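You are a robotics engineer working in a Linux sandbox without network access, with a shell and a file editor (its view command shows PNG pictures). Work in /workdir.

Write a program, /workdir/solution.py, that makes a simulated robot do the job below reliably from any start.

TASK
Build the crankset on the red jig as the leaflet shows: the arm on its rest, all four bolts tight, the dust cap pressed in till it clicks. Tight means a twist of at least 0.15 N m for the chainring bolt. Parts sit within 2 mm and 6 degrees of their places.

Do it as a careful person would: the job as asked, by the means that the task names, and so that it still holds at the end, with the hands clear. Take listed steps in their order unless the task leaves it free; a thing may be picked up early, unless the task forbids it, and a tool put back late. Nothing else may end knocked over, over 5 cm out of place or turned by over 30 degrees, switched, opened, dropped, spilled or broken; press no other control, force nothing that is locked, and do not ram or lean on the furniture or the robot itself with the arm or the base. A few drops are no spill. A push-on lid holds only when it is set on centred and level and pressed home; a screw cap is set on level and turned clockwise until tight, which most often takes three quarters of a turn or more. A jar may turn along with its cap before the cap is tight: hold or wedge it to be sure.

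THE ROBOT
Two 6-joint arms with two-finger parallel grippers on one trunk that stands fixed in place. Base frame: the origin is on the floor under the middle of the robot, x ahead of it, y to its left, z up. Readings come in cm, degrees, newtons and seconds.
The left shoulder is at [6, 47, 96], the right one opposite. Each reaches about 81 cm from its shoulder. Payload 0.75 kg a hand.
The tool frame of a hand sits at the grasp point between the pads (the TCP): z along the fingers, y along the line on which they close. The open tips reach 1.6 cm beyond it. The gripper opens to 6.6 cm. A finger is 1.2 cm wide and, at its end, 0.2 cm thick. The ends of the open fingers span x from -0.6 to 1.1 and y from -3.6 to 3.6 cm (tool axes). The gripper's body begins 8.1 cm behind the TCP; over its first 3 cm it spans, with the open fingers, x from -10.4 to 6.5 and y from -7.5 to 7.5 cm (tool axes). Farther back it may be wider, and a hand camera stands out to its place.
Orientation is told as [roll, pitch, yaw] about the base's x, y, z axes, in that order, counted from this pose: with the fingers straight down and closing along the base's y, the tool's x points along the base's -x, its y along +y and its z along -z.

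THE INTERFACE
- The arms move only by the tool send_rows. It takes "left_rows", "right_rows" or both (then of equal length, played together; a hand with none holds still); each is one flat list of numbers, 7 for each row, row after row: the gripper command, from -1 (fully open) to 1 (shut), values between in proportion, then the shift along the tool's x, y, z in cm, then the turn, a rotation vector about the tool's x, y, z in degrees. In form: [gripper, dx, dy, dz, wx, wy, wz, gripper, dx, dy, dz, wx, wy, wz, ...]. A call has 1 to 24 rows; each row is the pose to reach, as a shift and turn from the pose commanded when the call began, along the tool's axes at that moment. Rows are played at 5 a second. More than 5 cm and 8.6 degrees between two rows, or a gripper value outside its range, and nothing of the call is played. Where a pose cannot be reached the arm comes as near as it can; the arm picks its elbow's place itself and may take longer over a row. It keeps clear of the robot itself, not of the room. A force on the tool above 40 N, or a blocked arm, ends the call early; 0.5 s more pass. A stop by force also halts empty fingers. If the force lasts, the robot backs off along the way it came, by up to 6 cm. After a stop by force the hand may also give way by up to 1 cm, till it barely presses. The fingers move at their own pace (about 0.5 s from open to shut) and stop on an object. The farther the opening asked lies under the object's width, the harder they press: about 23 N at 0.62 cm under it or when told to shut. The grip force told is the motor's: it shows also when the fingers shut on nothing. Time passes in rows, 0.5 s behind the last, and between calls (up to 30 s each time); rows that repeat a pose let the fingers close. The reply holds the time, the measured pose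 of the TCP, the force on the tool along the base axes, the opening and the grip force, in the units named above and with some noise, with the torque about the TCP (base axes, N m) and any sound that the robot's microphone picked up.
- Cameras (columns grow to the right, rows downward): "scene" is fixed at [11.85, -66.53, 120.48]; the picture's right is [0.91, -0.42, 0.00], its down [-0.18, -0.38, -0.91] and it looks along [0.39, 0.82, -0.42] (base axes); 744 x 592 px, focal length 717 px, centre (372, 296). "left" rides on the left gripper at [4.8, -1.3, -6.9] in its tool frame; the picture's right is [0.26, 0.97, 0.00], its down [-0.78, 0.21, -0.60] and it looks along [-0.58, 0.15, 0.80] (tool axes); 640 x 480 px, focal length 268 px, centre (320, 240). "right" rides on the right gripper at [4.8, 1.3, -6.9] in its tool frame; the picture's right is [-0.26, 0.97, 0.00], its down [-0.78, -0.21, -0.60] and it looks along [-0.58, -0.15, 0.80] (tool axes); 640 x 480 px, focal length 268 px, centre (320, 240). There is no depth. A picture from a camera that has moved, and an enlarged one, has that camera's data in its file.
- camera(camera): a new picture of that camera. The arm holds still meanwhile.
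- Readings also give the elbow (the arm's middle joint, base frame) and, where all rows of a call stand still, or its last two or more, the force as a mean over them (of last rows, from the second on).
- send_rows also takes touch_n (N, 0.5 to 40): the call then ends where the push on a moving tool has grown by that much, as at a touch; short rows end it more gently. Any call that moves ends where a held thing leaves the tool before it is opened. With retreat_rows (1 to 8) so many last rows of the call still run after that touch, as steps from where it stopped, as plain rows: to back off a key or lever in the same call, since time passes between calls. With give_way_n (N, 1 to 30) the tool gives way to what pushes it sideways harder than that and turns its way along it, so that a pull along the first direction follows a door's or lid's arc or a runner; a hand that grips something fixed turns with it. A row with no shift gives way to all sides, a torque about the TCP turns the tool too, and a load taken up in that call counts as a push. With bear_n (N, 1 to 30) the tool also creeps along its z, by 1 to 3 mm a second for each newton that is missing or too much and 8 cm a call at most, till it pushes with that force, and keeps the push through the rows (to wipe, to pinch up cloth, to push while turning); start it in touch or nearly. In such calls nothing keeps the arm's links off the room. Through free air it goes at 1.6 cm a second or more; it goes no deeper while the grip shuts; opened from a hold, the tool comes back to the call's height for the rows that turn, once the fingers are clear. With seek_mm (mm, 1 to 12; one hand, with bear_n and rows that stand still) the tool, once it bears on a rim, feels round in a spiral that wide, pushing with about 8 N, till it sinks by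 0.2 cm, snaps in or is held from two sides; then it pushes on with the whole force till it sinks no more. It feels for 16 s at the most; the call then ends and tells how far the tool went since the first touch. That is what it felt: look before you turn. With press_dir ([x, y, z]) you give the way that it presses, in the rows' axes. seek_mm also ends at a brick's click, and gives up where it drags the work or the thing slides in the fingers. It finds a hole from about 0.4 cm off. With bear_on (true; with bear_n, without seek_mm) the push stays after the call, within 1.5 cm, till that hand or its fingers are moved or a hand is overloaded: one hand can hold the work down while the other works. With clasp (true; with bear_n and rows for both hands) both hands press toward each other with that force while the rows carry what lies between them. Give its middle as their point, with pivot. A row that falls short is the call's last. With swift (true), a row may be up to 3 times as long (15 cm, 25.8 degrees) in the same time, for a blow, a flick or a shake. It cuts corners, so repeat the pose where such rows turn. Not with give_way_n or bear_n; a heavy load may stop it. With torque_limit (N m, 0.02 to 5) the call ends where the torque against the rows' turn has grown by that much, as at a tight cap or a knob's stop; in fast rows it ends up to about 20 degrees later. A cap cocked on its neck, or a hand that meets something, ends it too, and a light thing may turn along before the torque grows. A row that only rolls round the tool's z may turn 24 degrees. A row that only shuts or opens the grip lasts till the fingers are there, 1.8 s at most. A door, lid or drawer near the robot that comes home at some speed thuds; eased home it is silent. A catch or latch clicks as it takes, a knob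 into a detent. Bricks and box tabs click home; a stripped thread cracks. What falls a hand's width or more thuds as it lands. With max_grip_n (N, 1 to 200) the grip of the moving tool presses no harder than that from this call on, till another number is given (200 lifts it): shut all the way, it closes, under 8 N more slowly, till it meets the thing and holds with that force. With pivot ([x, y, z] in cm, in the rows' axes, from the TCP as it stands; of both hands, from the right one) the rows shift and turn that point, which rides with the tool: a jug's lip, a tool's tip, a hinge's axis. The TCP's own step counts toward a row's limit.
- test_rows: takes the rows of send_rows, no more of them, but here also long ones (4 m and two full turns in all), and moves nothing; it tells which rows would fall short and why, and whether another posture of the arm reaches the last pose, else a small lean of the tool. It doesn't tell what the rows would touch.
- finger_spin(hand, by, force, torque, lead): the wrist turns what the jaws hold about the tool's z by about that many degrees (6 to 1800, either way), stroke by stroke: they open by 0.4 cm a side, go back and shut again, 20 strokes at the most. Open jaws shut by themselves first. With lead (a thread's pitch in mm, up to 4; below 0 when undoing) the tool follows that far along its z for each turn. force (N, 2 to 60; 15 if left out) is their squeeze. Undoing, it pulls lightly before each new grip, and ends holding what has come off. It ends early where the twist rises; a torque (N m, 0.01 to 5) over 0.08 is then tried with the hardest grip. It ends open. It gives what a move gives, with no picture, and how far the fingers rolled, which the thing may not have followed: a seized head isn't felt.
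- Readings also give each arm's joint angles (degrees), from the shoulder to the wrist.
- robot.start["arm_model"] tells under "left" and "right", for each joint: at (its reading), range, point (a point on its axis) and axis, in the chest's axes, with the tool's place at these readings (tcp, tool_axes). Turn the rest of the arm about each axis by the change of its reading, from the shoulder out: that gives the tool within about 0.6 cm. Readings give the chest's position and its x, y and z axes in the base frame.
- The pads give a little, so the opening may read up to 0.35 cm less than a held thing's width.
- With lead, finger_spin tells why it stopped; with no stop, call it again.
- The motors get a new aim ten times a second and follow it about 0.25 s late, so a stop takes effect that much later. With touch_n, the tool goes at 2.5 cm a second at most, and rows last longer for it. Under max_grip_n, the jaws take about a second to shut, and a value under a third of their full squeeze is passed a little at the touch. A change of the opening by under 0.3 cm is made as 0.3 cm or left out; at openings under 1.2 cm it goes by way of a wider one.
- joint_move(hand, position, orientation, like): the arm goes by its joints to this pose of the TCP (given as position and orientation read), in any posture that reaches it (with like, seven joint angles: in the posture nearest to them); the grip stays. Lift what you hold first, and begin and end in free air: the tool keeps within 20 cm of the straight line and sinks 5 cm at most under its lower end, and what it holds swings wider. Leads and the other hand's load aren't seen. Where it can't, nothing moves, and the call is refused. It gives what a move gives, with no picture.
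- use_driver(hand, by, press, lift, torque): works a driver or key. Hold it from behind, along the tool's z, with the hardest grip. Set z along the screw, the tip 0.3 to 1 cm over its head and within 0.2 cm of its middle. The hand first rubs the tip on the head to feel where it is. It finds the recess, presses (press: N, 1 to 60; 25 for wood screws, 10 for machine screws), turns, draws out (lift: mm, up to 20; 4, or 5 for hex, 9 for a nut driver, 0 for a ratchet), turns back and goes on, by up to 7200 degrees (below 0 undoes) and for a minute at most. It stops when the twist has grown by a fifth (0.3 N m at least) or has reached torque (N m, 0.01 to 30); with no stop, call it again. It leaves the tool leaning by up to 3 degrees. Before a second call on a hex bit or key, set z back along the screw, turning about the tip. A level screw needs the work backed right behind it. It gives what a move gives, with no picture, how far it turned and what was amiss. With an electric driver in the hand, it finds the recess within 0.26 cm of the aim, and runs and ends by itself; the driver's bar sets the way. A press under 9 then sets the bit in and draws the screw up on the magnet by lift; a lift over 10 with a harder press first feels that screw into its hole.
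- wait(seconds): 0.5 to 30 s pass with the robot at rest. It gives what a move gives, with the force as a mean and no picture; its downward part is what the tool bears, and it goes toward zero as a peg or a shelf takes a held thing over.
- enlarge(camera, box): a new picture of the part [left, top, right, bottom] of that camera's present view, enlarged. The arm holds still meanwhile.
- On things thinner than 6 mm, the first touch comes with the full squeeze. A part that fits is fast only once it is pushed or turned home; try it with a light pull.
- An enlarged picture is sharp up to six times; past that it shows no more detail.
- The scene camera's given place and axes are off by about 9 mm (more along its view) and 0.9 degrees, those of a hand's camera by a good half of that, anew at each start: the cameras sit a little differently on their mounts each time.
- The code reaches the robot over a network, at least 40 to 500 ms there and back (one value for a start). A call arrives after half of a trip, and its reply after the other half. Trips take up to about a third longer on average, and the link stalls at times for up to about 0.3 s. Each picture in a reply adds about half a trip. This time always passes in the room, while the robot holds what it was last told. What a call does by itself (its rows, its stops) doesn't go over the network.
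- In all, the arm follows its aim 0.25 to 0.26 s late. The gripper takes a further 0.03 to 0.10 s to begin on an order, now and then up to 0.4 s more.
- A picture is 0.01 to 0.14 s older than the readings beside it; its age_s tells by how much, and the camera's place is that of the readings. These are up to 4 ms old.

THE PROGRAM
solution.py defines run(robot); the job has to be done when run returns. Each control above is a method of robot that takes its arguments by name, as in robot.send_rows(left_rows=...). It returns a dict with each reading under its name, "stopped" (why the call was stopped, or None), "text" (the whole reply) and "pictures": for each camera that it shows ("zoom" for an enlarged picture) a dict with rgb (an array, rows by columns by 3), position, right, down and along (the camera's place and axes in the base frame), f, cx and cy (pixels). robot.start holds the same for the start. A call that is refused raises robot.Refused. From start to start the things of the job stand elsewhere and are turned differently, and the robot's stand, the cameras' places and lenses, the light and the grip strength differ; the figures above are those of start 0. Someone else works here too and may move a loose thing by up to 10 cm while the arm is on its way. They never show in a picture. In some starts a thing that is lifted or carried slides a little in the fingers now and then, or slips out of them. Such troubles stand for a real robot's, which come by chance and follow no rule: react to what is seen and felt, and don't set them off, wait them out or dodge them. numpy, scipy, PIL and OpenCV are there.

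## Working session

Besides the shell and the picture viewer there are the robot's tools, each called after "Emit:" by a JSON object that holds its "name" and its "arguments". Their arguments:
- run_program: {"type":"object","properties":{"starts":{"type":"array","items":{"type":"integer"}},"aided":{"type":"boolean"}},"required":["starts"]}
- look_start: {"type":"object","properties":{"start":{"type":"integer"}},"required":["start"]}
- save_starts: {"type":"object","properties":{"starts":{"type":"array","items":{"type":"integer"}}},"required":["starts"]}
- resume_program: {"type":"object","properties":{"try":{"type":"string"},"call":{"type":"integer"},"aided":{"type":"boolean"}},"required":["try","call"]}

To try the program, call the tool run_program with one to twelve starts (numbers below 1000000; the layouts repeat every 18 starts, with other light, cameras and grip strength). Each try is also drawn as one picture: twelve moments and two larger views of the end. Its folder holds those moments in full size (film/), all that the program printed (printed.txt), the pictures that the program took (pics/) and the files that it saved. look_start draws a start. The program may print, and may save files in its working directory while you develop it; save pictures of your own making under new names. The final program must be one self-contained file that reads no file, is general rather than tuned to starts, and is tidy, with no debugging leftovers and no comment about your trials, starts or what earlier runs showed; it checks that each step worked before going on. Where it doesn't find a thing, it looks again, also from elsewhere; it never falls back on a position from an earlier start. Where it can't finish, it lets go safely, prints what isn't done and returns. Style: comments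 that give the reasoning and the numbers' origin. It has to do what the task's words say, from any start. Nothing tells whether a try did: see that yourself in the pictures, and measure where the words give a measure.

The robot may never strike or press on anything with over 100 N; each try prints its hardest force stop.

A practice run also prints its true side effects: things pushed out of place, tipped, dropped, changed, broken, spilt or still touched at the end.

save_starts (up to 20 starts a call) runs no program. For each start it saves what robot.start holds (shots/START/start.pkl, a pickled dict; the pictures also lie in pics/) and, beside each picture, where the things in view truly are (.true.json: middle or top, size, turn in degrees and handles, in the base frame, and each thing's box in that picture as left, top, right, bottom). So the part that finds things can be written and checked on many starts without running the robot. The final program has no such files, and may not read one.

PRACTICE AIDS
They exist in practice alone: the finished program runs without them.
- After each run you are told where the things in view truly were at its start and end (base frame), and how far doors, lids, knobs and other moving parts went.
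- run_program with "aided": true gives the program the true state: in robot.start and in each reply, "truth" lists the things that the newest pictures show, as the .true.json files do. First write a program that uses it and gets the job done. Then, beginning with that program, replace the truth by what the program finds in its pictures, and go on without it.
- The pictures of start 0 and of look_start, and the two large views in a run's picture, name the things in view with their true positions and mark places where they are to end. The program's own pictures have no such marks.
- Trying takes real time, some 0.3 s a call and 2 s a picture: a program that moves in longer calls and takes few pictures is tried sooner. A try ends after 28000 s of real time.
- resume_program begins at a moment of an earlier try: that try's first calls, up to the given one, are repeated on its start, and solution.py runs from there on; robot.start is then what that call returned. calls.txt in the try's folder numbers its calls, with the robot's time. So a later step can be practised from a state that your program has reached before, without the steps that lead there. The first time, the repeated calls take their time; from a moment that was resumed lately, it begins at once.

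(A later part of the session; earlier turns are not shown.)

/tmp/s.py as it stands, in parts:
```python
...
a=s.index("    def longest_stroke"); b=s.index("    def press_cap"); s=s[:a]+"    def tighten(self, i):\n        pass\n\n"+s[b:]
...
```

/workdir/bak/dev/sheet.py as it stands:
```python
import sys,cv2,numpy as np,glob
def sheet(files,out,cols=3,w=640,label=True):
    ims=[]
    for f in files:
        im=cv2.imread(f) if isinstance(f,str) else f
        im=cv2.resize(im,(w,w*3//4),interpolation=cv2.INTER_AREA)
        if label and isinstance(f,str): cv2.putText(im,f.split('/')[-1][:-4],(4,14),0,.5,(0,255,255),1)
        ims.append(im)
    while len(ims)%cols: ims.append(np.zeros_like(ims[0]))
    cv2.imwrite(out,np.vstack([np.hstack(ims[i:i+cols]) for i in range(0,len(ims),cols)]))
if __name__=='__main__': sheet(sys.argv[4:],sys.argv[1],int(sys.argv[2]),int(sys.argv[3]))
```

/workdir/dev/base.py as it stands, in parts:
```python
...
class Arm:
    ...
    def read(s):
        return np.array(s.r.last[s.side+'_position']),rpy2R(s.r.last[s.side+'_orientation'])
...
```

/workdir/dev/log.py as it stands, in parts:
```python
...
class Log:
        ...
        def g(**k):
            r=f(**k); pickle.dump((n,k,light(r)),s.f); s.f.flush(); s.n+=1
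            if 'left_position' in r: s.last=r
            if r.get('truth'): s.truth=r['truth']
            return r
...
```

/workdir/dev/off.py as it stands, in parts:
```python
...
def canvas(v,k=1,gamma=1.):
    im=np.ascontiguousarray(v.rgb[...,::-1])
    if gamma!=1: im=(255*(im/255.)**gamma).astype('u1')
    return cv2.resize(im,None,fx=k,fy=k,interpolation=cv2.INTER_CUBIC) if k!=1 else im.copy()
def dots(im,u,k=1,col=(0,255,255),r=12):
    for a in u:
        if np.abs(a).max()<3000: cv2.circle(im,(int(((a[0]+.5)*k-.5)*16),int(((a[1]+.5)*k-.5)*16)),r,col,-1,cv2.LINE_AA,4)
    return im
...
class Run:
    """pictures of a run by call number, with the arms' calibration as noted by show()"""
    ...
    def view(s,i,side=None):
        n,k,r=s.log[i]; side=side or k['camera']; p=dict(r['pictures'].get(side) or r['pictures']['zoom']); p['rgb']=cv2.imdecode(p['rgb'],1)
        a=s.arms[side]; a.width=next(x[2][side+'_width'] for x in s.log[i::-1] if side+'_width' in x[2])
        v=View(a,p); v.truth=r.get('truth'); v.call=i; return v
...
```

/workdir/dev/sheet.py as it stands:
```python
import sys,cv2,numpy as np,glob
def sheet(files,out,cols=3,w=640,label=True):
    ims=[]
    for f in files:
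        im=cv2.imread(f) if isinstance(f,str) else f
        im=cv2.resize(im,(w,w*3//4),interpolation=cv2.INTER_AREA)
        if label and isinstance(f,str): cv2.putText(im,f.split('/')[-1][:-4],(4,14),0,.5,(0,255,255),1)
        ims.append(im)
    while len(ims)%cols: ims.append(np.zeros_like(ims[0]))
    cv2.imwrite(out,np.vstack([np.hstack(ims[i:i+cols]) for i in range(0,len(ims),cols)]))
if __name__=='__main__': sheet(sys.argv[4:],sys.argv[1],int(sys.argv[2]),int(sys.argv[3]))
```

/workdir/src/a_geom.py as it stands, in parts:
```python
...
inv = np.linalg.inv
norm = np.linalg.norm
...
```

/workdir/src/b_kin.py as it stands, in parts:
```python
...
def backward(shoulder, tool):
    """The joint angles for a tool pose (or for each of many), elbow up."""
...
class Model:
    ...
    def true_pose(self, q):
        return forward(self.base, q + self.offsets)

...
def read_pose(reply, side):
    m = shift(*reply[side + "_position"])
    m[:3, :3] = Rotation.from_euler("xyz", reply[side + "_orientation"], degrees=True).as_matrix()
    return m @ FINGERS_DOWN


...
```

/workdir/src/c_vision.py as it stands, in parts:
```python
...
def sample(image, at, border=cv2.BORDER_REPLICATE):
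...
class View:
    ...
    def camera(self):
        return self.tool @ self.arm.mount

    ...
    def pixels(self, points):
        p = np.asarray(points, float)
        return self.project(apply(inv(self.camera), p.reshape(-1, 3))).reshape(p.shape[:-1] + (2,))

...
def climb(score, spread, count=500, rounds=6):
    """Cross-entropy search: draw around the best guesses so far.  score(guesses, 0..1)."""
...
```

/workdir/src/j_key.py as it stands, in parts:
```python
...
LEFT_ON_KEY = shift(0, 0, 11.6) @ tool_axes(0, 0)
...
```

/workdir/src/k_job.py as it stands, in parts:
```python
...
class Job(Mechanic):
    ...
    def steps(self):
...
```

```bash
cd /workdir; cat src/e_calib.py; cat dev/off.py dev/plan18.py dev/e17.py
```

```text
# ---------------------------------------------------------------------------------------------
# Calibration.  The hand lies some degrees from where it is read, and its camera sits loosely.
# The fingers' outlines give the camera's seat; a few views of a fixed slab give the joints' zeros.
# ---------------------------------------------------------------------------------------------

OFFSET_SPREAD = np.array([0.15, 0.15, 0.15, 3.0, 3.0, 3.0])
MOUNT_SPREAD = np.array([0.45, 0.45, 0.45, 0.35, 0.35, 0.35])
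TABLE_GREEN = np.array([0.93, 1.0, 0.915])  # of the square-rooted picture, in white light


def tints(view):
    """Red against green and green against blue, free of brightness."""
    r, g, b = cv2.split(view.image * view.arm.gains)
    total = r + g + b + 0.15
    return (r - g) / total, (g - b) / total


def balance_colours(view):
    """Take the camera's colour cast out: the greenest sixth of a view from above is the table."""
    pixels = view.image[(finger_cover(view) == 0) & (view.image.max(2) > 0.35)][::7]
    green = pixels[:, 1] ** 2 / (pixels[:, 0] ** 1.6 * pixels[:, 2] ** 0.4 + 1e-3)
    table = np.median(pixels[green > np.percentile(green, 84)], 0)
    view.arm.gains = (TABLE_GREEN * table[1] / table).astype(np.float32)


def redness(view):
    warm, yellow = tints(view)
    return np.clip(np.minimum(warm - 0.055, 0.45 * warm - yellow) * 40, -1, 1)


def woodness(view):
    warm, yellow = tints(view)
    return np.clip(np.minimum.reduce([warm - 0.005, yellow - 0.04, yellow - 0.6 * warm]) * 60, -1, 1)


def is_green(view):
    warm, yellow = tints(view)
    return ((warm < -0.008) & (yellow > 0.005)).astype(np.uint8)


def is_orange(view):
    warm, yellow = tints(view)
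    return (warm > 0.075) & (yellow > 0.065)


def finger_cover(view):
    """1 where a finger (with a margin) hides the room."""
    cover = np.zeros(view.rgb.shape[:2], np.uint8)
    for s in (1, -1):
        corners = [(x, s * (view.width / 2 + out), z) for z, xs, outs in
                   ((1.7, (-0.25, 0.9), (-0.08, 0.35)), (-4.5, (-2.5, 2.3), (0.45, 3.4)))
                   for x in xs for out in outs]
        u = view.project(apply(inv(view.arm.mount), corners)).clip(-20000, 20000)
        cv2.fillConvexPoly(cover, cv2.convexHull(u.astype(np.int32)), 1)
    return cover


def seat_camera(view):
    """Set the camera's place on the hand from the black fingers' outlines; give their edge points."""
    light = view.image.max(2)
    dark = np.clip((np.percentile(light, 15) * 1.55 - light) * 15, -1, 1).astype(np.float32)
    maps = [cv2.GaussianBlur(dark, (0, 0), blur) for blur in (10, 5, 2)]
    edges, nominal = finger_edges(view.width), inv(nominal_mount(view.arm.side))
    _, n = view.trace(nominal, edges)

    def score(steps, stage):
        m, k = nominal @ from_steps(steps), int(3 * stage)
        u = view.project(edges[:, :3] @ m[:, :3, :3].transpose(0, 2, 1) + m[:, None, :3, 3])
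        gap = n * (10, 6, 3)[k]
        return (sample(maps[k], u - gap) - sample(maps[k], u + gap)).mean(1)

    steps = climb(score, (0.45, 0.45, 0.45, 0.2, 0.2, 0.2), 600, 7)
    for reach in (6, 4, 2, 2):
        u, n = view.trace(nominal @ from_steps(steps), edges)
        found, ok = view.nearest_edges(u, n, reach, light)

        def misses(s):
            u = view.project(apply(nominal @ from_steps(s), edges[ok, :3]))
            return np.r_[((u - found[ok]) * n[ok]).sum(1) / max(0.4, reach / 5), s / MOUNT_SPREAD]

        steps = least_squares(misses, steps, loss="cauchy").x
    view.arm.mount = inv(nominal @ from_steps(steps))
    return view, edges[ok, :3], found[ok], n[ok]


def slab_guess(view, colour, corners, top):
    """Rough pose of a slab from the largest patch of its colour; its long side runs along y."""
    patch = ((colour(view) > 0) & (finger_cover(view) == 0)).astype(np.uint8)
    patch = cv2.morphologyEx(patch, cv2.MORPH_OPEN, np.ones((7, 7), np.uint8))
    count, labels, stats, _ = cv2.connectedComponentsWithStats(patch)
    best = None
    for i in np.flatnonzero(stats[1:, cv2.CC_STAT_AREA] > 500) + 1:
        points = view.on_level(np.argwhere(labels == i)[::5, ::-1], TABLE + top)
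        points = points[norm(points - view.camera[:3, 3], axis=1) < 60]
        if len(points) > 100 and (best is None or len(points) > len(best)):
            best = points
    if best is None:
        return None
    middle = np.percentile(best, (2, 98), 0).mean(0)
    return flat(middle[0], middle[1], TABLE, -90) @ shift(-corners[:, 0].mean())


def find_slab(view, colour, shape, corners, top, guess, spread, sway):
    """Match a slab's colour along its rim, then fit its edges.  The camera may sway by `sway`."""
    inside = (colour(view) * (1 - finger_cover(view))).astype(np.float32)
    maps = [cv2.GaussianBlur(inside, (0, 0), blur) for blur in (7, 3, 1.5)]
    rim = prism(corners, top, top, corners.mean(0), 14, 0.03)
    outward = np.cross(rim[:, 3:], UP)
    wrist = shift(*wrist_of(view.tool))
    spreads = np.array([spread, spread, 0.1 + 0.1 * sway, 1.5 * spread, sway, sway, sway])

    def poses(s):
        zero = np.zeros((len(s), 3))
        return (wrist @ from_steps(np.c_[zero, s[:, 4:]]) @ inv(wrist) @ guess
                @ from_steps(np.c_[s[:, :3], zero[:, :2], s[:, 3]]))

    def score(s, stage):
        k, m = int(3 * stage), inv(view.camera) @ poses(s)
        gap = outward * (1.2, 0.7, 0.4)[k]
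        points = np.vstack([rim[:, :3] - gap, rim[:, :3] + gap, rim[:, :3] + gap - top * UP])
        u = view.project(points @ m[:, :3, :3].transpose(0, 2, 1) + m[:, None, :3, 3])
        v = sample(maps[k], u, cv2.BORDER_CONSTANT).reshape(len(s), 3, -1)
        return (v[:, 0] - np.minimum(v[:, 1], v[:, 2])).mean(1) - 0.004 * ((s / spreads) ** 2).sum(1)

    pose = poses(climb(score, spreads, 700, 9)[None])[0]
    loose = np.array([0.3, 0.3, 0.3, 0.8, 0.8, 0.8]) * min(1, 0.3 + sway)
    return find(view, shape, pose, loose, 4 * loose, 700)


def calibrate(arm, fingers, fits, pose):
    """Joint zeros, camera seat and the slab's level pose that explain all the edge points."""
    nominal = nominal_mount(arm.side)
    start = np.r_[arm.offsets, to_steps(inv(nominal) @ arm.mount), pose[:3, 3], yaw_of(pose)]

    def misses(x, sigma):
        mount, slab = nominal @ from_steps(x[6:12]), flat(*x[12:])
        arm.set_offsets(x[:6])
        view, points, found, n = fingers
        out = [((view.project(apply(inv(mount), points)) - found) * n).sum(1) / 0.5]
        for view, points, found, n in (f.sights[0] for f in fits):
            m = inv(view.tool @ mount) @ slab
            out.append(((view.project(apply(m, points)) - found) * n).sum(1) / sigma)
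        # The robust loss must not discount the priors, so each is given in many small shares.
        priors = np.r_[x[:6] / OFFSET_SPREAD, x[6:12] / MOUNT_SPREAD, (x[14] - TABLE) / 0.3]
        return np.concatenate(out + [np.tile(priors / 3, 40)])

    for sigma in (20, 3, 0.7):
        start = least_squares(misses, start, loss="cauchy", args=(sigma,), max_nfev=25).x
    arm.mount = nominal @ from_steps(start[6:12])
    left = misses(start, 1.0)[len(fingers[1]):]
    parts = np.split(left, np.cumsum([len(f.sights[0][1]) for f in fits]))[:-1]
    return flat(*start[12:]), [float(np.median(np.abs(p))) for p in parts]


"""offline harness: loads the modules of src/ and logged pictures"""
import pickle,glob,sys,time,os
for _f in sorted(glob.glob('/workdir/src/[a-y]_*.py')): exec(compile(open(_f).read(),_f,'exec'))
np.set_printoptions(precision=2,suppress=True,linewidth=170)
sys.path.insert(0,'/workdir/dev')
from sheet import sheet
OArm=Model
def loadrun(d):
    arms={s:OArm(s) for s in('left','right')}; V=[]
    for i,(n,k,r) in enumerate(pickle.load(open(d+'/log.pkl','rb'))):
        if 'left_position' in r:
            for s in arms: arms[s].width=r[s+'_width']
        for c,p in r['pictures'].items():
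            c2=k.get('camera',c)
            if c2=='scene': continue
            v=View(arms[c2],p); v.zoom=c=='zoom'; v.truth=r.get('truth'); v.call=i; V.append(v)
    return arms,V
def canvas(v,k=1,gamma=1.):
    im=np.ascontiguousarray(v.rgb[...,::-1])
    if gamma!=1: im=(255*(im/255.)**gamma).astype('u1')
    return cv2.resize(im,None,fx=k,fy=k,interpolation=cv2.INTER_CUBIC) if k!=1 else im.copy()
def dots(im,u,k=1,col=(0,255,255),r=12):
    for a in u:
        if np.abs(a).max()<3000: cv2.circle(im,(int(((a[0]+.5)*k-.5)*16),int(((a[1]+.5)*k-.5)*16)),r,col,-1,cv2.LINE_AA,4)
    return im
def draw(v,shape,pose,k=1,im=None,col=(0,255,255),gamma=1.,txt=None):
    if im is None: im=canvas(v,k,gamma)
    e=v.edges_of(shape,pose); dots(im,v.pixels(apply(pose,e[:,:3])),k,col,16)
    if txt: cv2.putText(im,txt,(5,25),0,.8,(255,255,0),2)
    return im
def top(v,pose,x0,x1,y0,y1,z,s,grid=1):
    X,Y=np.meshgrid(np.arange(x0,x1,1/s),np.arange(y1,y0,-1/s))
    im=sample(canvas(v,1,.7),v.pixels(apply(pose,np.stack([X,Y,0*X+z],-1))),cv2.BORDER_CONSTANT)
    if grid:
        for x in np.arange(np.ceil(x0),x1,grid):
            for y in np.arange(np.ceil(y0),y1,grid): cv2.circle(im,(int(round((x-x0)*s)),int(round((y1-y)*s))),2 if x==0 or y==0 else 1,(255,255,0),-1)
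    return im
def fitdims(items,make,dims,keys,rounds=(5,4,3,2,2,2,2),verbose=True):
    """items: [views, pose, spread]; joint GN over poses and dims (make(dims)->shape with fixed point count apart from hiding)"""
    for reach in rounds:
        H=np.eye(len(keys))/.3**2; G=np.zeros(len(keys)); K=[]
        for it in items:
            views,pose,spread=it[:3]
            if len(it)<4: it.append(pose)
            rows=[]
            for v in views:
                eye=apply(inv(pose),v.camera[:3,3]); E=make(dims,eye,False); vis=make(dims,eye,True)
                ok=np.isin(E.view([('',float)]*6)[:,0],vis.view([('',float)]*6)[:,0])&v.shows(apply(pose,E[:,:3]))
                m=inv(v.camera)@pose; u,n=v.trace(m,E); q,o=v.nearest_edges(u,n,reach); ok&=o
                f=lambda m,E:((v.project(apply(m,E[ok,:3]))-q[ok])*n[ok]).sum(1)
                r=f(m,E); w=1/np.sqrt(max(.5,reach/4)**2+r**2)*min(1,(60/max(1,len(r)))**.5)
                Jp=[(f(m@from_steps(np.eye(6)[i]*1e-3),E)-r)/1e-3 for i in range(6)]; Js=[]
                for k in keys:
                    E2=make({**dims,k:dims[k]+1e-4},eye,False); Js.append((f(m,E2)-r)/1e-4 if len(E2)==len(E) else 0*r)
                rows.append(np.c_[np.array(Jp).T,np.array(Js).T,r]*w[:,None])
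            rows.append(np.c_[np.diag(1/np.array(spread)),np.zeros((6,len(keys))),to_steps(inv(it[3])@pose)/spread])
            B=np.vstack(rows); k=np.linalg.lstsq(B[:,:6],B[:,6:],rcond=None)[0]; Z=B[:,6:]-B[:,:6]@k
            H+=Z[:,:-1].T@Z[:,:-1]; G+=Z[:,:-1].T@Z[:,-1]; K.append(k)
        d=-np.linalg.solve(H,G)
        for k,x in zip(keys,d): dims[k]+=x
        for it,k in zip(items,K): it[1]=it[1]@from_steps(-k@np.r_[d,1])
    if verbose: print({k:'%.3f(%.3f)'%(dims[k],s) for k,s in zip(keys,np.sqrt(np.diag(inv(H))))})
    return dims
def survey(k):
    arms,V=loadrun(f'/workdir/runs/004_start{k}'); C=pickle.load(open('/workdir/dev/cal4.pkl','rb')); P={}
    for s,a in arms.items(): o,a.mount,a.gains,P[s]=C[k,s]; a.set_offsets(o)
    return arms,V,P['left'],P['right']
def truth(v,name): return [t for t in v.truth if t['name']==name]
COL=dict(k=(0,0,0),r=(0,0,255),g=(0,160,0),b=(255,0,0),m=(255,0,255),c=(200,200,0),y=(0,180,220))
def plot(series,xl,yl,w=260,h=240,step=None,title='',line=False):
    im=np.full((h,w,3),255,'u1'); f=lambda x,y:(int((x-xl[0])/(xl[1]-xl[0])*w),int((yl[1]-y)/(yl[1]-yl[0])*h))
    step=step or (yl[1]-yl[0])/8
    for y in np.arange(np.ceil(yl[0]/step)*step,yl[1],step):
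        cv2.line(im,f(xl[0],y),f(xl[1],y),(120,)*3 if abs(y)<1e-9 else (220,)*3); cv2.putText(im,'%g'%round(y,3),f(xl[0],y),0,.33,(0,0,0))
    cv2.line(im,f(0,yl[0]),f(0,yl[1]),(120,)*3); cv2.rectangle(im,(0,0),(w-1,h-1),(0,0,0)); cv2.putText(im,title,(40,12),0,.4,(0,0,0))
    for X,Y,c in series:
        P=[f(x,np.clip(y,*yl)) for x,y in zip(X,Y)]
        for p in P: cv2.circle(im,p,2,COL[c],-1)
        if line: cv2.polylines(im,[np.array(P)],False,COL[c])
    return im
def loadlog(d):
    f=open(d+'/log.pk','rb'); out=[]
    while True:
        try: out.append(pickle.load(f))
        except Exception: return out
class Run:
    """pictures of a run by call number, with the arms' calibration as noted by show()"""
    def __init__(s,d):
        d=d if d.startswith('/') else '/workdir/runs/'+d
        s.log=loadlog(d); s.notes=pickle.load(open(d+'/notes.pkl','rb')); s.shows=[n for n in s.notes if n[0]=='show']; s.arms={k:Model(k) for k in('left','right')}
        for n in s.shows: a=s.arms[n[3]]; a.set_offsets(n[4]); a.mount,a.gains=n[5],n[6]; a.base=n[8] if len(n)>8 else a.base
        s.pics=[i for i,(n,k,r) in enumerate(s.log) if r['pictures']]
    def view(s,i,side=None):
        n,k,r=s.log[i]; side=side or k['camera']; p=dict(r['pictures'].get(side) or r['pictures']['zoom']); p['rgb']=cv2.imdecode(p['rgb'],1)
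        a=s.arms[side]; a.width=next(x[2][side+'_width'] for x in s.log[i::-1] if side+'_width' in x[2])
        v=View(a,p); v.truth=r.get('truth'); v.call=i; return v
def dbg(*a): pass
def show(*a): pass
import json
def layout(k):
    T=json.load(open(f'/workdir/shots/{k}/pics/000_scene.true.json'))['things']
    b=np.array([t['centre'] for t in T if t['name']=='chainring bolt']); s=np.array([t['centre'] for t in T if t['name']=='chainring spacer']); c=[t for t in T if t['name']=='crank'][0]
    d=s[np.argmin(s[:,1])]-s[np.argmax(s[:,1])]; yaw=np.degrees(np.arctan2(d[1],d[0]))
    B=flat(*b.mean(0)[:2],74,yaw)@shift(12.1,5.7); return T,B
JIGS={0:(58.2,27),1:(52.8,21.5),2:(57.7,27.8),3:(53.6,22.5),4:(53,12),5:(47.1,27.6),6:(49.6,6),7:(47.3,15.5),8:(63,11.4),9:(49.6,11.7),10:(53.3,6.5),11:(48.6,16.8),12:(48.2,5),13:(49.4,17.2),14:(58.8,20.8),15:(59.2,21.8),16:(49.1,13.2),17:(57.5,21.3)}
def overview(k):
    R=Run(f'020_start{k}'); T,_=layout(k); O=[n for n in R.shows if n[1]=='over']
    return R,T,O[0][7][0],O[-1][7][0]
S20=(20,21,22,24,26,27,28,29,30,33,34,35)
"""dry run of the planner on all layouts"""
exec(open('/workdir/dev/off.py').read())
class Fake:
    Refused=Exception; notes=[]
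def world(k):
    T,B=layout(k); r=Fake(); r.start=pickle.load(open(f'/workdir/shots/{k}/start.pkl','rb')); H=Job(r)
    JY={}
    H.board=B; H.jig=J=flat(*JIGS[k],74,JY.get(k,yaw_of(B)))
    for kk in (k+18,):
        if kk in S20: _,_,H.jig,H.board=overview(kk); J,B=H.jig,H.board
    H.furnish(J,JIG_BLOCKS); H.furnish(B,BOARD_BLOCKS)
    H.parts=[Part(kind,B@place) for kind,places in((SPACER,SPACER_PEGS),(BOLT,BOLT_CUPS),(CRANK,[CRANK_STAND])) for place in places]
    seen=[]
    for kk in (k,k+18):
        for f in glob.glob(f'/workdir/shots/{kk}/pics/*.true.json'):
            for t in json.load(open(f))['things']:
                if any(t['name']==s['name'] and norm(np.array(t['centre'])-s['centre'])<1 for s in seen): continue
                seen.append(t)
    for t in seen:
        x,y,z=t['centre']; lv=74+1.7*(z>75.6)
        if t['name']=='sleeve nut': H.parts.append(Part(NUT.forms[t['tilt']>45],flat(x,y,lv,t['yaw'])))
        if t['name']=='dust cap': H.parts.append(Part(CAP,flat(x,y,lv)))
        if 'chainring'==t['name'][6:]: H.parts.append(Part(SMALL_RING if t['name'][0]=='s' else LARGE_RING,flat(x,y,76.9,t['yaw'])))
    s,l=H.of_kind(SMALL_RING)[0],H.of_kind(LARGE_RING)[0]; d=s.pose[:3,3]-l.pose[:3,3]
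    H.furnish(flat(*(s.pose+l.pose)[:2,3]/2,74,np.degrees(np.arctan2(d[1],d[0]))),RING_BOARD_BLOCKS)
    g=apply(inv(B),TABLE_GRID.reshape(-1,3)); ok=(g[:,1]>-15)&(g[:,1]<15)&(g[:,0]<28)&(g[:,0]>-50)
    for b in H.slabs[1:]: ok&=~within(b,TABLE_GRID)
    H.bare=ok.reshape(H.bare.shape).astype('u1'); H.parts.sort(key=lambda p:norm(p.pose[:3,3]-H.left.base))
    return H
def dry(k):
    H=world(k); out=[]
    def best(arm,part,goal):
        t=transfers(part.kind,*(H.grasp_costs(arm,part,p) for p in(part.pose,goal))); i=np.unravel_index(np.argmin(t),t.shape); return '%s%.0f/%d'%(arm.side[0],t[i],LEANS[i[2]])
    def move(arm,part,goal): out.append(best(arm,part,goal)+'>'); part.pose=goal
    H.move=move
    def fit_part(part,goal,*a):
        for _ in range(3):
            if part.kind is not part.kind.upright: out.append('U'); H.stand_up(part)
        H.bring_in_reach(part,goal); out.append(best(H.left,part,goal)+' '); part.pose=H.plan(H.left,part,goal)[1]
    H.fit_part=fit_part
    def tighten(i):
        p=H.of_kind(BOLT)[i]; s=H.hole(i,BOLT_SEAT); l,a,b=H.longest_stroke(p,np.array([raised(s,.74),s])); out.append('[%d/%d] '%(a-b,l)); p.pose=s
    for n,f,*a in H.steps()[2:-1]:
        if 'finding' in n: continue
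        if n[-1] not in '234' and 'tight' not in n: out.append('\n     '*(n[:4] in('bolt',))+n[:2].upper()+':')
        try: (tighten if 'tight' in n else f)(*a)
        except (Mishap,IndexError) as e: out.append('XXX ')
    print('%2d'%k,''.join(out),flush=True)
if __name__=='__main__':
    for k in map(int,sys.argv[1:]): t=time.time(); dry(k)
import traceback
TR={}
def seen(*cams):
    TR.clear()
    for c in cams:
        for t in ROBOT.camera(camera=c).get('truth') or (): TR.setdefault(t['name'],[]).append(t)
def T(name,p):
    ts=TR.get(name) or ROBOT.things(name)
    t=min(ts,key=lambda t:norm(np.array(t['centre'])-p),default=None); return (np.array(t['centre']),t['yaw'],t['tilt']) if t else (np.zeros(3),0,0)
def extra(r): return str([l for l in r['text'].split('\n') if l and not l.startswith(('left','right','chest','time','truth'))])[:500]
KEYN='t-handle hex key'
def refind(H):
    L=H.left; L.travel(H.room(),L.viewpoint(H.room(),apply(H.jig,(3,0,2)),11,0,5),opening=6.6); v=L.look()
    f=find_slab(v,redness,jig_shape,PLATE,PLATE_TOP,H.jig,2.0,.1); show('jig',v,(jig_shape,f.pose)); dbg('jig',f.share,to_steps(inv(H.jig)@f.pose))
    setjig(H,flat(*f.pose[:2,3],TABLE,yaw_of(f.pose)))
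def setjig(H,p):
    H.jig=p; H.slabs[1]=placed(p,JIG_BLOCKS[:1])[0]; H.fixtures[1:6]=placed(p,JIG_BLOCKS[2:])
def run(robot):
    robot=Log(robot)
    try:
        H=Job(robot); R,L=H.right,H.left; nuts=robot.things('sleeve nut'); H.get_bearings(); home_jig=H.jig
        d=lambda t:norm(np.array(t['centre'])-L.base); nuts.sort(key=d)
        nut=Part(NUT,flat(*nuts[0]['centre'][:2],74+1.7*(nuts[0]['centre'][2]>75.6))); H.parts.append(nut); H.parts.sort(key=lambda p:norm(p.pose[:3,3]-L.base))
        K=H.board@flat(13.5,5.5,1.7,90); keyp=apply(K,(0,0,6))
        h=0; post=flat(*H.hole(h,POST_TOP)[:3,3],yaw_of(H.jig))
        goal=H.pick(L,nut,post@flat(0,0,-FLANGE,30)); H.insert(L,goal,FLANGE,post_shape,post); L.relax(); H.let_go(L); nut.pose=goal
        part=H.of_kind(BOLT)[0]; goal=H.pick(L,part,H.hole(h,NUT_TOP-.3)); H.insert(L,goal,.3,barrel_shape,H.hole(h,NUT_SEAT)); L.relax(); H.let_go(L); part.pose=goal
        # drag by the near left post
        old=H.jig; goal=old@flat(-1,-5.5,0,15); p=np.array([-3.68,-3.68,2.3]); g=grasp_at(p,wrap(L.bearing(apply(old,p))-yaw_of(old)),5)
        L.travel(H.room(),raised(old@g,4),opening=3.8); L.go(raised(old@g,1.5),old@g,pace=2); L.settle(old@g,(.2,.2)); L.grip(0); dbg('post',L.width,L.reply['left_contact_force'])
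        held=inv(L.tool)@old; end=goal@inv(held); poses=L.route([end],.8); aims,way=L.commands(poses); lead=np.zeros(6)
        for n in range(0,len(poses),3):
            L.send([forward(L.shoulder,backward(L.shoulder,a)+lead) for a in aims[n:n+3]]); e=L.joints_for(poses[n:n+3][-1])-L.q; lead=lead+.5*e*(1,0,1,1,1,1)
            dbg('drag',to_steps(inv(poses[n:n+3][-1]@held)@L.tool@held),lead,L.reply['left_contact_force'])
        L.relax(); est=L.tool@held; L.grip(3.8); L.go(raised(L.tool,4),free=False); dbg('est-goal',to_steps(inv(goal)@est)); setjig(H,flat(*est[:2,3],74,yaw_of(est))); refind(H)
        for q in (nut,part): q.pose=H.jig@inv(old)@q.pose
        L.travel(H.room(),L.viewpoint(H.room(),apply(part.pose,(0,0,1.9)),4))
        f=H.sight(L,part,.4); head=apply(f.pose,(0,0,1.9)); dbg('bolt',T('chainring bolt',head),head,norm((head-L.base)[:2]))
        H.park(L); H.park(R)
        R.bend=-1; R.anchor(reach_to(np.array([48,-50,104.]),-4,85))
        GR=grasp_at(np.array([-2.3,0,10.45]),0,82); GL=shift(0,0,10.9)@tool_axes(0,0)@shift(0,0,-.7)
        R.go(raised(K@GR,8),raised(K@GR,3.5),opening=3.4); show('keyhover',R.look())
        R.go(raised(K@GR,2),raised(K@GR,1),K@GR,pace=1.5); dbg('at',R.miss(K@GR,TIP))
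        R.grip(0); dbg('grip',R.width,R.reply['right_grip_force'])
        home=R.tool; R.go(raised(home,2),raised(home,6),pace=1.2,free=False)
        best=min(((R.strain(P@GR)+L.strain(P@GL),i,P) for i,P in enumerate(flat(x,y,79,a) for x in np.arange(-8,1,2)+H.board[0,3]-3 for y in range(0,16,2) for a in range(20,100,10))),key=lambda x:x[:2]); P=best[2]; dbg('meet',best[0],P[:3,3],yaw_of(P))
        P=meet=raised(best[2],3)
        R.go(raised(home,9),raised(P@GR,4),P@GR); P=R.tool@inv(GR)
        L.go(raised(P@GL,8),raised(P@GL,4),opening=3.6); show('Lhover',L.look())
        L.go(raised(P@GL,2),P@GL,pace=1.5); dbg('L settle',L.settle(P@GL,(.15,.15)))
        L.grip(0); dbg('L grip',L.width); R.grip(3.6); R.go(R.tool@shift(0,0,-2),R.tool@shift(0,0,-7),R.tool@shift(0,0,-13)@turn(1,15),pace=2,free=False); show('Lheld',L.look())
        for a in (0,90,-90):
            L.go(P@turn(2,a)@GL); show('Rsee%d'%a,R.look()); dbg('held',a,T(KEYN,P[:3,3]),apply(L.tool@inv(GL),(0,0,5.9)),L.width)
        def hand(z): return flat(*head[:2],head[2]+z,L.bearing(head))@GL
        L.go(raised(P@GL,4),hand(3),hand(.7)); L.settle(hand(.7),(.1,.1)); show('Lover',L.look())
        seen('scene','left','right'); k,b=T(KEYN,head),T('chainring bolt',head); dbg('over',k,b,k[0]-b[0])
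        for n in range(3):
            t0=L.reply['time']; r=robot.use_driver(hand='left',by=2600,press=10,lift=5,torque=.3); L.take(r); seen('scene','left','right')
            dbg('driver',r['time']-t0,r['stopped'],extra(r),[k for k in r if not k.startswith(('left','right','chest'))],T(KEYN,head),T('chainring bolt',head),L.miss(hand(0),inv(GL)[:3,3]),tilt_of(L.tool@inv(GL)))
            cv2.imwrite('t%d.jpg'%n,np.zeros((2,2),'u1'))
            L.aim=forward(L.shoulder,L.slack(L.q)); L.go(raised(L.tool,1.5),free=False); L.anchor(); show('Lheld',L.look())
            if n<2: L.go(hand(1.5),hand(.5)); L.settle(hand(.5),(.1,.1)); cv2.imwrite('s%d.jpg'%n,np.zeros((2,2),'u1'))
        P=meet; L.go(raised(L.tool,4),raised(P@GL,4),P@GL); P=L.tool@inv(GL)
        R.go(P@GR@shift(0,0,-8),P@GR@shift(0,0,-3)); show('Rsee',R.look()); R.go(P@GR,pace=1.5); dbg('R back',R.miss(P@GR,TIP)); R.grip(0); dbg(R.width)
        L.grip(3.6); L.go(raised(L.tool,2),raised(L.tool,6),pace=2,free=False); show('keyheld',R.look()); H.park(L)
        R.go(raised(R.tool,4),raised(home,9),raised(home,5.2)); show('keyup',R.look()); seen('scene'); dbg('ret',T(KEYN,keyp),keyp,R.miss(raised(home,5.2),inv(GR)[:3,3]))
        for n in range(4):
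            R.go(raised(home,4.8),raised(home,3.6),pace=.4,free=False); m=R.miss(raised(home,3.6),inv(GR)[:3,3]); dbg('tap',m,R.reply['right_contact_force'])
            if m[2]>-.3: break
        R.go(raised(home,.3),pace=1,free=False)
        show('keyheld',R.look()); R.grip(3.6); R.go(R.tool@shift(0,0,-4),free=False); show('end',R.look()); seen('scene'); dbg(T(KEYN,keyp))
        # push back
        at=lambda J,d:J@grasp_at(np.array([5.5,-6.18-d,.45]),90,35)
        L.travel(H.room(),raised(at(H.jig,1.2),2),at(H.jig,1.2),opening=6.6); show('push',L.look()); L.go(at(H.jig,0),at(home_jig,-.5),pace=.8,free=False); dbg('pushed',L.miss(at(home_jig,0),TIP),L.reply['left_contact_force'])
        L.go(L.tool@shift(0,0,-2),free=False); setjig(H,home_jig); refind(H)
    except Mishap as e: dbg('MISHAP',e)
    except Exception: print(traceback.format_exc()[-900:])
    finally: robot.save()
```

```bash
cd /workdir; ls runs/024_start29 | grep -E "ck|shaft" | tr '\n' ' '; echo; tail -12 runs/024_start29/dbg.txt; tail -9 runs/024_start13/dbg.txt; grep "==" runs/024_start29/dbg.txt | cut -c1-40 | tr '\n' ';'; cat /tmp/r.py
```

```text
ck00_0.pkl ck01_18.pkl ck02_35.pkl ck03_64.pkl ck04_94.pkl ck05_129.pkl ck06_160.pkl ck07_164.pkl ck08_179.pkl ck09_206.pkl ck10_238.pkl ck11_266.pkl ck12_296.pkl ck13_309.pkl ck14_340.pkl ck15_354.pkl ck16_368.pkl ck17_381.pkl ck18_407.pkl ck19_413.pkl ck20_423.pkl ck21_433.pkl v0022_speck.jpg v0023_speck.jpg v0024_speck.jpg v0025_speck.jpg v0026_speck.jpg v0027_speck.jpg v0028_speck.jpg v0031_speck.jpg v0032_speck.jpg v0033_speck.jpg v0426_shaft.jpg v0428_shaft.jpg v0430_shaft.jpg v0432_shaft.jpg 
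[417 763]      tap [-0.25 -0.44  2.14] -0.037
[418 764]      tap [ 0.01  0.   -1.89] -0.044
[419 766]      tap [ 0.25 -0.06  2.24] -0.035
[420 768]      tap [ 0.13 -0.19 -0.98] -0.142
[423 772] == 20 measuring the hex key
[426 776]   shaft 1.0 [0.48 0.43] -0.148 [-44.53  28.32  58.03  -0.88  94.58 -94.88]
[428 778]   shaft 1.0 [-0.02  0.05] 0.133 [-44.57  28.91  57.22  -0.76  95.12 -15.43]
[430 781]   shaft 1.0 [0.27 0.27] -0.356 [-44.56  28.94  57.29  -0.7   94.99  64.29]
[432 783]   shaft 0.953 [0.57 0.65] -0.025 [-44.64  29.01  57.24  -0.6   94.93 144.32]
[432 783]   key [-0.34 -0.04] [-0.    0.26] [0.12 0.03]
[433 788] == 21 tightening bolt 1
[433 788] END
[433 681]      tap [-0.37 -0.05 -1.25] -0.193
[436 684] == 20 measuring the hex key
[439 687]   shaft 1.0 [-0.59 -0.53] 0.004 [-43.46  28.42  58.63  -2.84  95.51 -92.9 ]
[441 689]   shaft 1.0 [-0.84 -0.62] 0.003 [-43.56  28.54  57.87  -2.76  96.13 -13.36]
[443 691]   shaft 1.0 [-0.76 -0.57] 0.001 [-43.59  28.58  57.81  -2.69  96.05  66.73]
[445 693]   shaft 0.965 [ 0.14 -0.34] -0.142 [-43.63  28.58  57.83  -2.67  96.04 146.92]
[445 693]   key [-0.54  0.06] [ 2.77 -0.27] [0.27 0.05]
[446 697] == 21 tightening bolt 1
[446 697] END
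[0 0] == 0 finding the jig and the crank;[18 28] == 1 finding the sleeve nuts and;[35 52] == 2 sleeve nut 1;[64 103] == 3 sleeve nut 2;[94 160] == 4 sleeve nut 3;[129 225] == 5 sleeve nut 4;[160 285] == 6 finding the chainrings;[164 292] == 7 small chainring;[179 315] == 8 spacer 1;[206 363] == 9 spacer 2;[238 423] == 10 spacer 3;[266 474] == 11 spacer 4;[296 529] == 12 large chainring;[309 550] == 13 crank;[340 617] == 14 bolt 1;[354 642] == 15 bolt 2;[368 664] == 16 bolt 3;[381 685] == 17 bolt 4;[407 734] == 18 taking the hex key;[413 750] == 19 handing the hex key over;[423 772] == 20 measuring the hex key;[433 788] == 21 tightening bolt 1;def ORDER(job,steps,first):
    names=[s[0] for s in steps]; job.withdraw=lambda:0 if 0 else None; del job.withdraw; Job.withdraw=lambda s:0
    return range(0,names.index('tightening bolt 1')+1)
```

```bash
cd /workdir
rm -f /tmp/a.png; python3 - <<'E'
exec(open('/workdir/dev/off.py').read())
R=Run('024_start29'); ims=[]
S=[n for n in R.shows if n[1]=='shaft']
for n in S[:2]: ims.append(canvas(R.view(n[2]),1,.7))
M=[n for n in R.shows if n[1]=='sight'][-2:]
for n in M: ims.append(canvas(R.view(n[2]),1,.7))
cv2.imwrite('/tmp/a.png',np.vstack([np.hstack(ims[:2]),np.hstack(ims[2:])]))
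E
```

```text
(no output)
```

View /tmp/a.png

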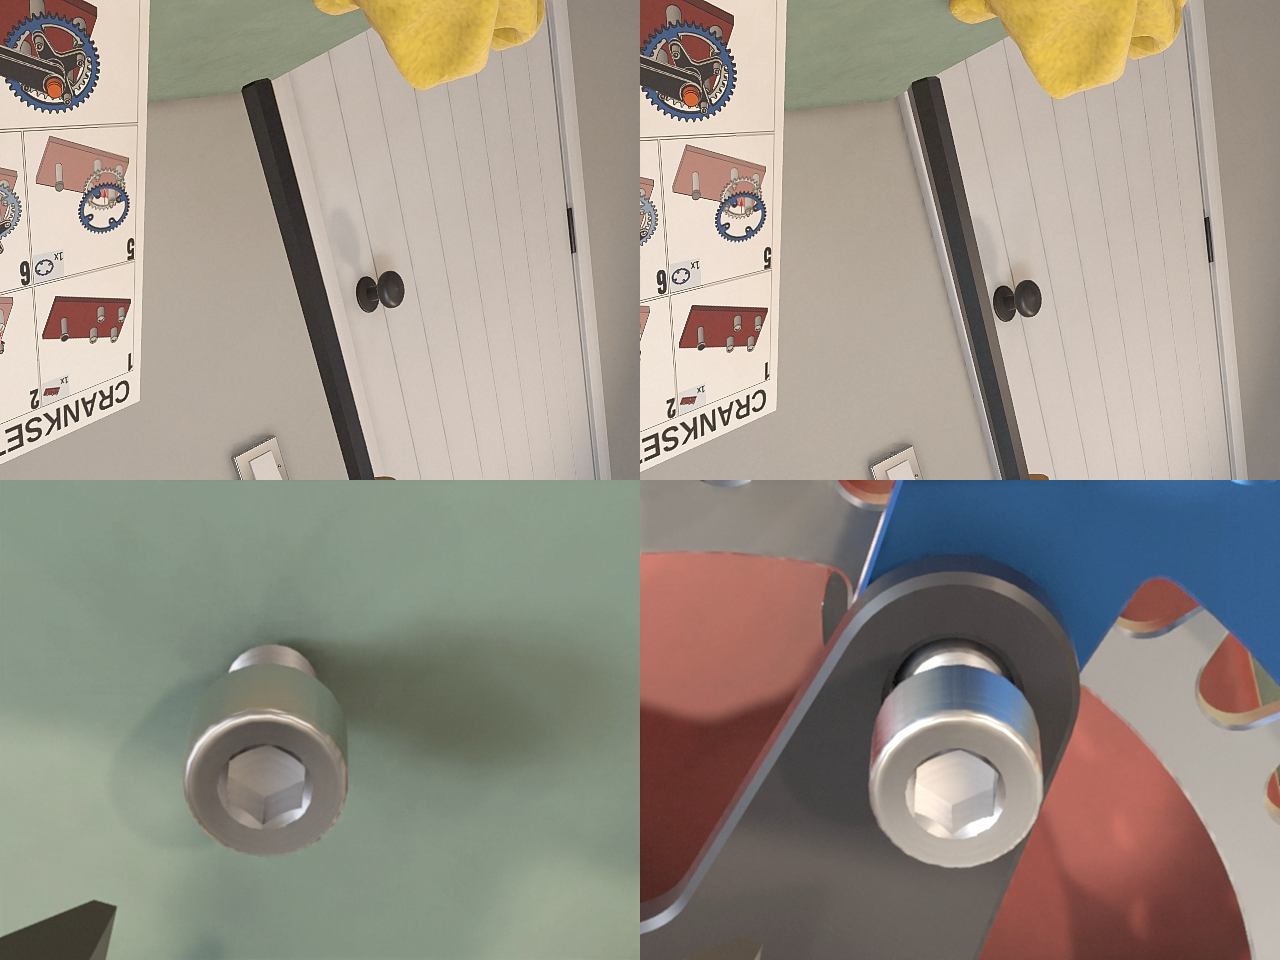

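```bash
cd /workdir; cat > /tmp/t.py <<'E'
exec(open('/workdir/dev/off.py').read())
def find_shaft(view, guess):
    """The black shaft's middle line: how far it lies to the side at the tip and 7 cm up, and how
    much higher its tip is.  Also gives that side, and the contrast of the outline."""
    side = np.cross(guess[:3, 3] - view.camera[:3, 3], guess[:3, 2])
    side /= norm(side)
    light = np.minimum(view.image.max(2), 0.55)  # edges between light things do not count
    up = np.linspace(0.5, 7, 40)

    def shade(steps, aside, up):
        across = steps[:, :1] + (steps[:, 1:2] - steps[:, :1]) * up / 7 + aside
        points = guess[:3, 3] + across[..., None] * side + (up + steps[:, 2:])[..., None] * guess[:3, 2]
        return sample(light, view.pixels(points)).mean(1)

    def score(steps, stage):
        bands = np.linspace(0.02, 0.14, 4)
        sides = sum(shade(steps * (1, 1, 0), way * (0.325 + band), up) - shade(steps * (1, 1, 0), way * (0.325 - band), up)
                    for way in (1, -1) for band in bands) / 8
        return sides + 0.2 * (shade(steps, 0, -2 * bands) - shade(steps, 0, 2 * bands))

    best = climb(score, (0.6, 0.6, 0.4), 300, 7)
    return best, side, score(best[None], 1)[0]
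ims=[]
for st in (29,13):
    R=Run(f'024_start{st}'); S=[n for n in R.shows if n[1]=='shaft']; rows=[];sw=[]
    import io
    for n in S:
        v=R.view(n[2]); r=R.log[n[2]][2]; L=R.arms['left']; q=backward(L.shoulder,read_pose(r,'left')); g=L.true_pose(q)@inv(LEFT_ON_KEY)
        t=time.time(); b,side,c=find_shaft(v,g); print(st,b,round(c,3),round(q[5]),round(time.time()-t,2))
        rows.append([*(side@g[:3,:2]),1]); sw.append(b[:2])
        im=canvas(v,1,.7); P=g[:3,3]+np.array([(b[0]+(b[1]-b[0])*u/7+w)*side+(u+b[2])*g[:3,2] for u in np.linspace(0,7,20) for w in(-.325,.325)]); ims.append(cv2.resize(dots(im,v.pixels(P),r=30),None,fx=.5,fy=.5))
    x,res=np.linalg.lstsq(np.array(rows),np.array(sw),rcond=None)[:2]; print(x.T,res**.5)
cv2.imwrite('/tmp/a.png',np.vstack([np.hstack(ims[:4]),np.hstack(ims[4:])]))
E
rm /tmp/a.png; python3 /tmp/t.py
```

```text
Traceback (most recent call last):
  File "/tmp/t.py", line 28, in <module>
    v=R.view(n[2]); r=R.log[n[2]][2]; L=R.arms['left']; q=backward(L.shoulder,read_pose(r,'left')); g=L.true_pose(q)@inv(LEFT_ON_KEY)
                                                                              ~~~~~~~~~^^^^^^^^^^
  File "/workdir/src/b_kin.py", line 79, in read_pose
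    m = shift(*reply[side + "_position"])
               ~~~~~^^^^^^^^^^^^^^^^^^^^
KeyError: 'left_position'
```

View /tmp/a.png

```text
The path /tmp/a.png does not exist. Please provide a valid path.
```

```bash
cd /workdir; sed -i 's/r=R.log\[n\[2\]\]\[2\]/r=R.log[n[2]-1][2]/' /tmp/t.py; python3 /tmp/t.py
```

```text
29 [ 0.44  0.39 -0.18] 0.219 -95 0.16
29 [-0.28 -0.25 -0.09] 0.133 -15 0.17
29 [ 0.17  0.16 -0.57] 0.163 64 0.17
29 [ 0.63  0.69 -0.55] 0.194 144 0.16
[[-0.5  -0.03  0.3 ]
 [-0.52 -0.01  0.31]] [0.18 0.11]
13 [-0.52 -0.51 -0.84] 0.235 -93 0.17
13 [-0.71 -0.56 -1.04] 0.145 -13 0.16
13 [-0.65 -0.5  -1.14] 0.178 67 0.18
13 [ 0.13 -0.3  -1.09] 0.212 147 0.18
[[-0.46  0.07 -0.39]
 [-0.13  0.05 -0.46]] [0.24 0.05]
```

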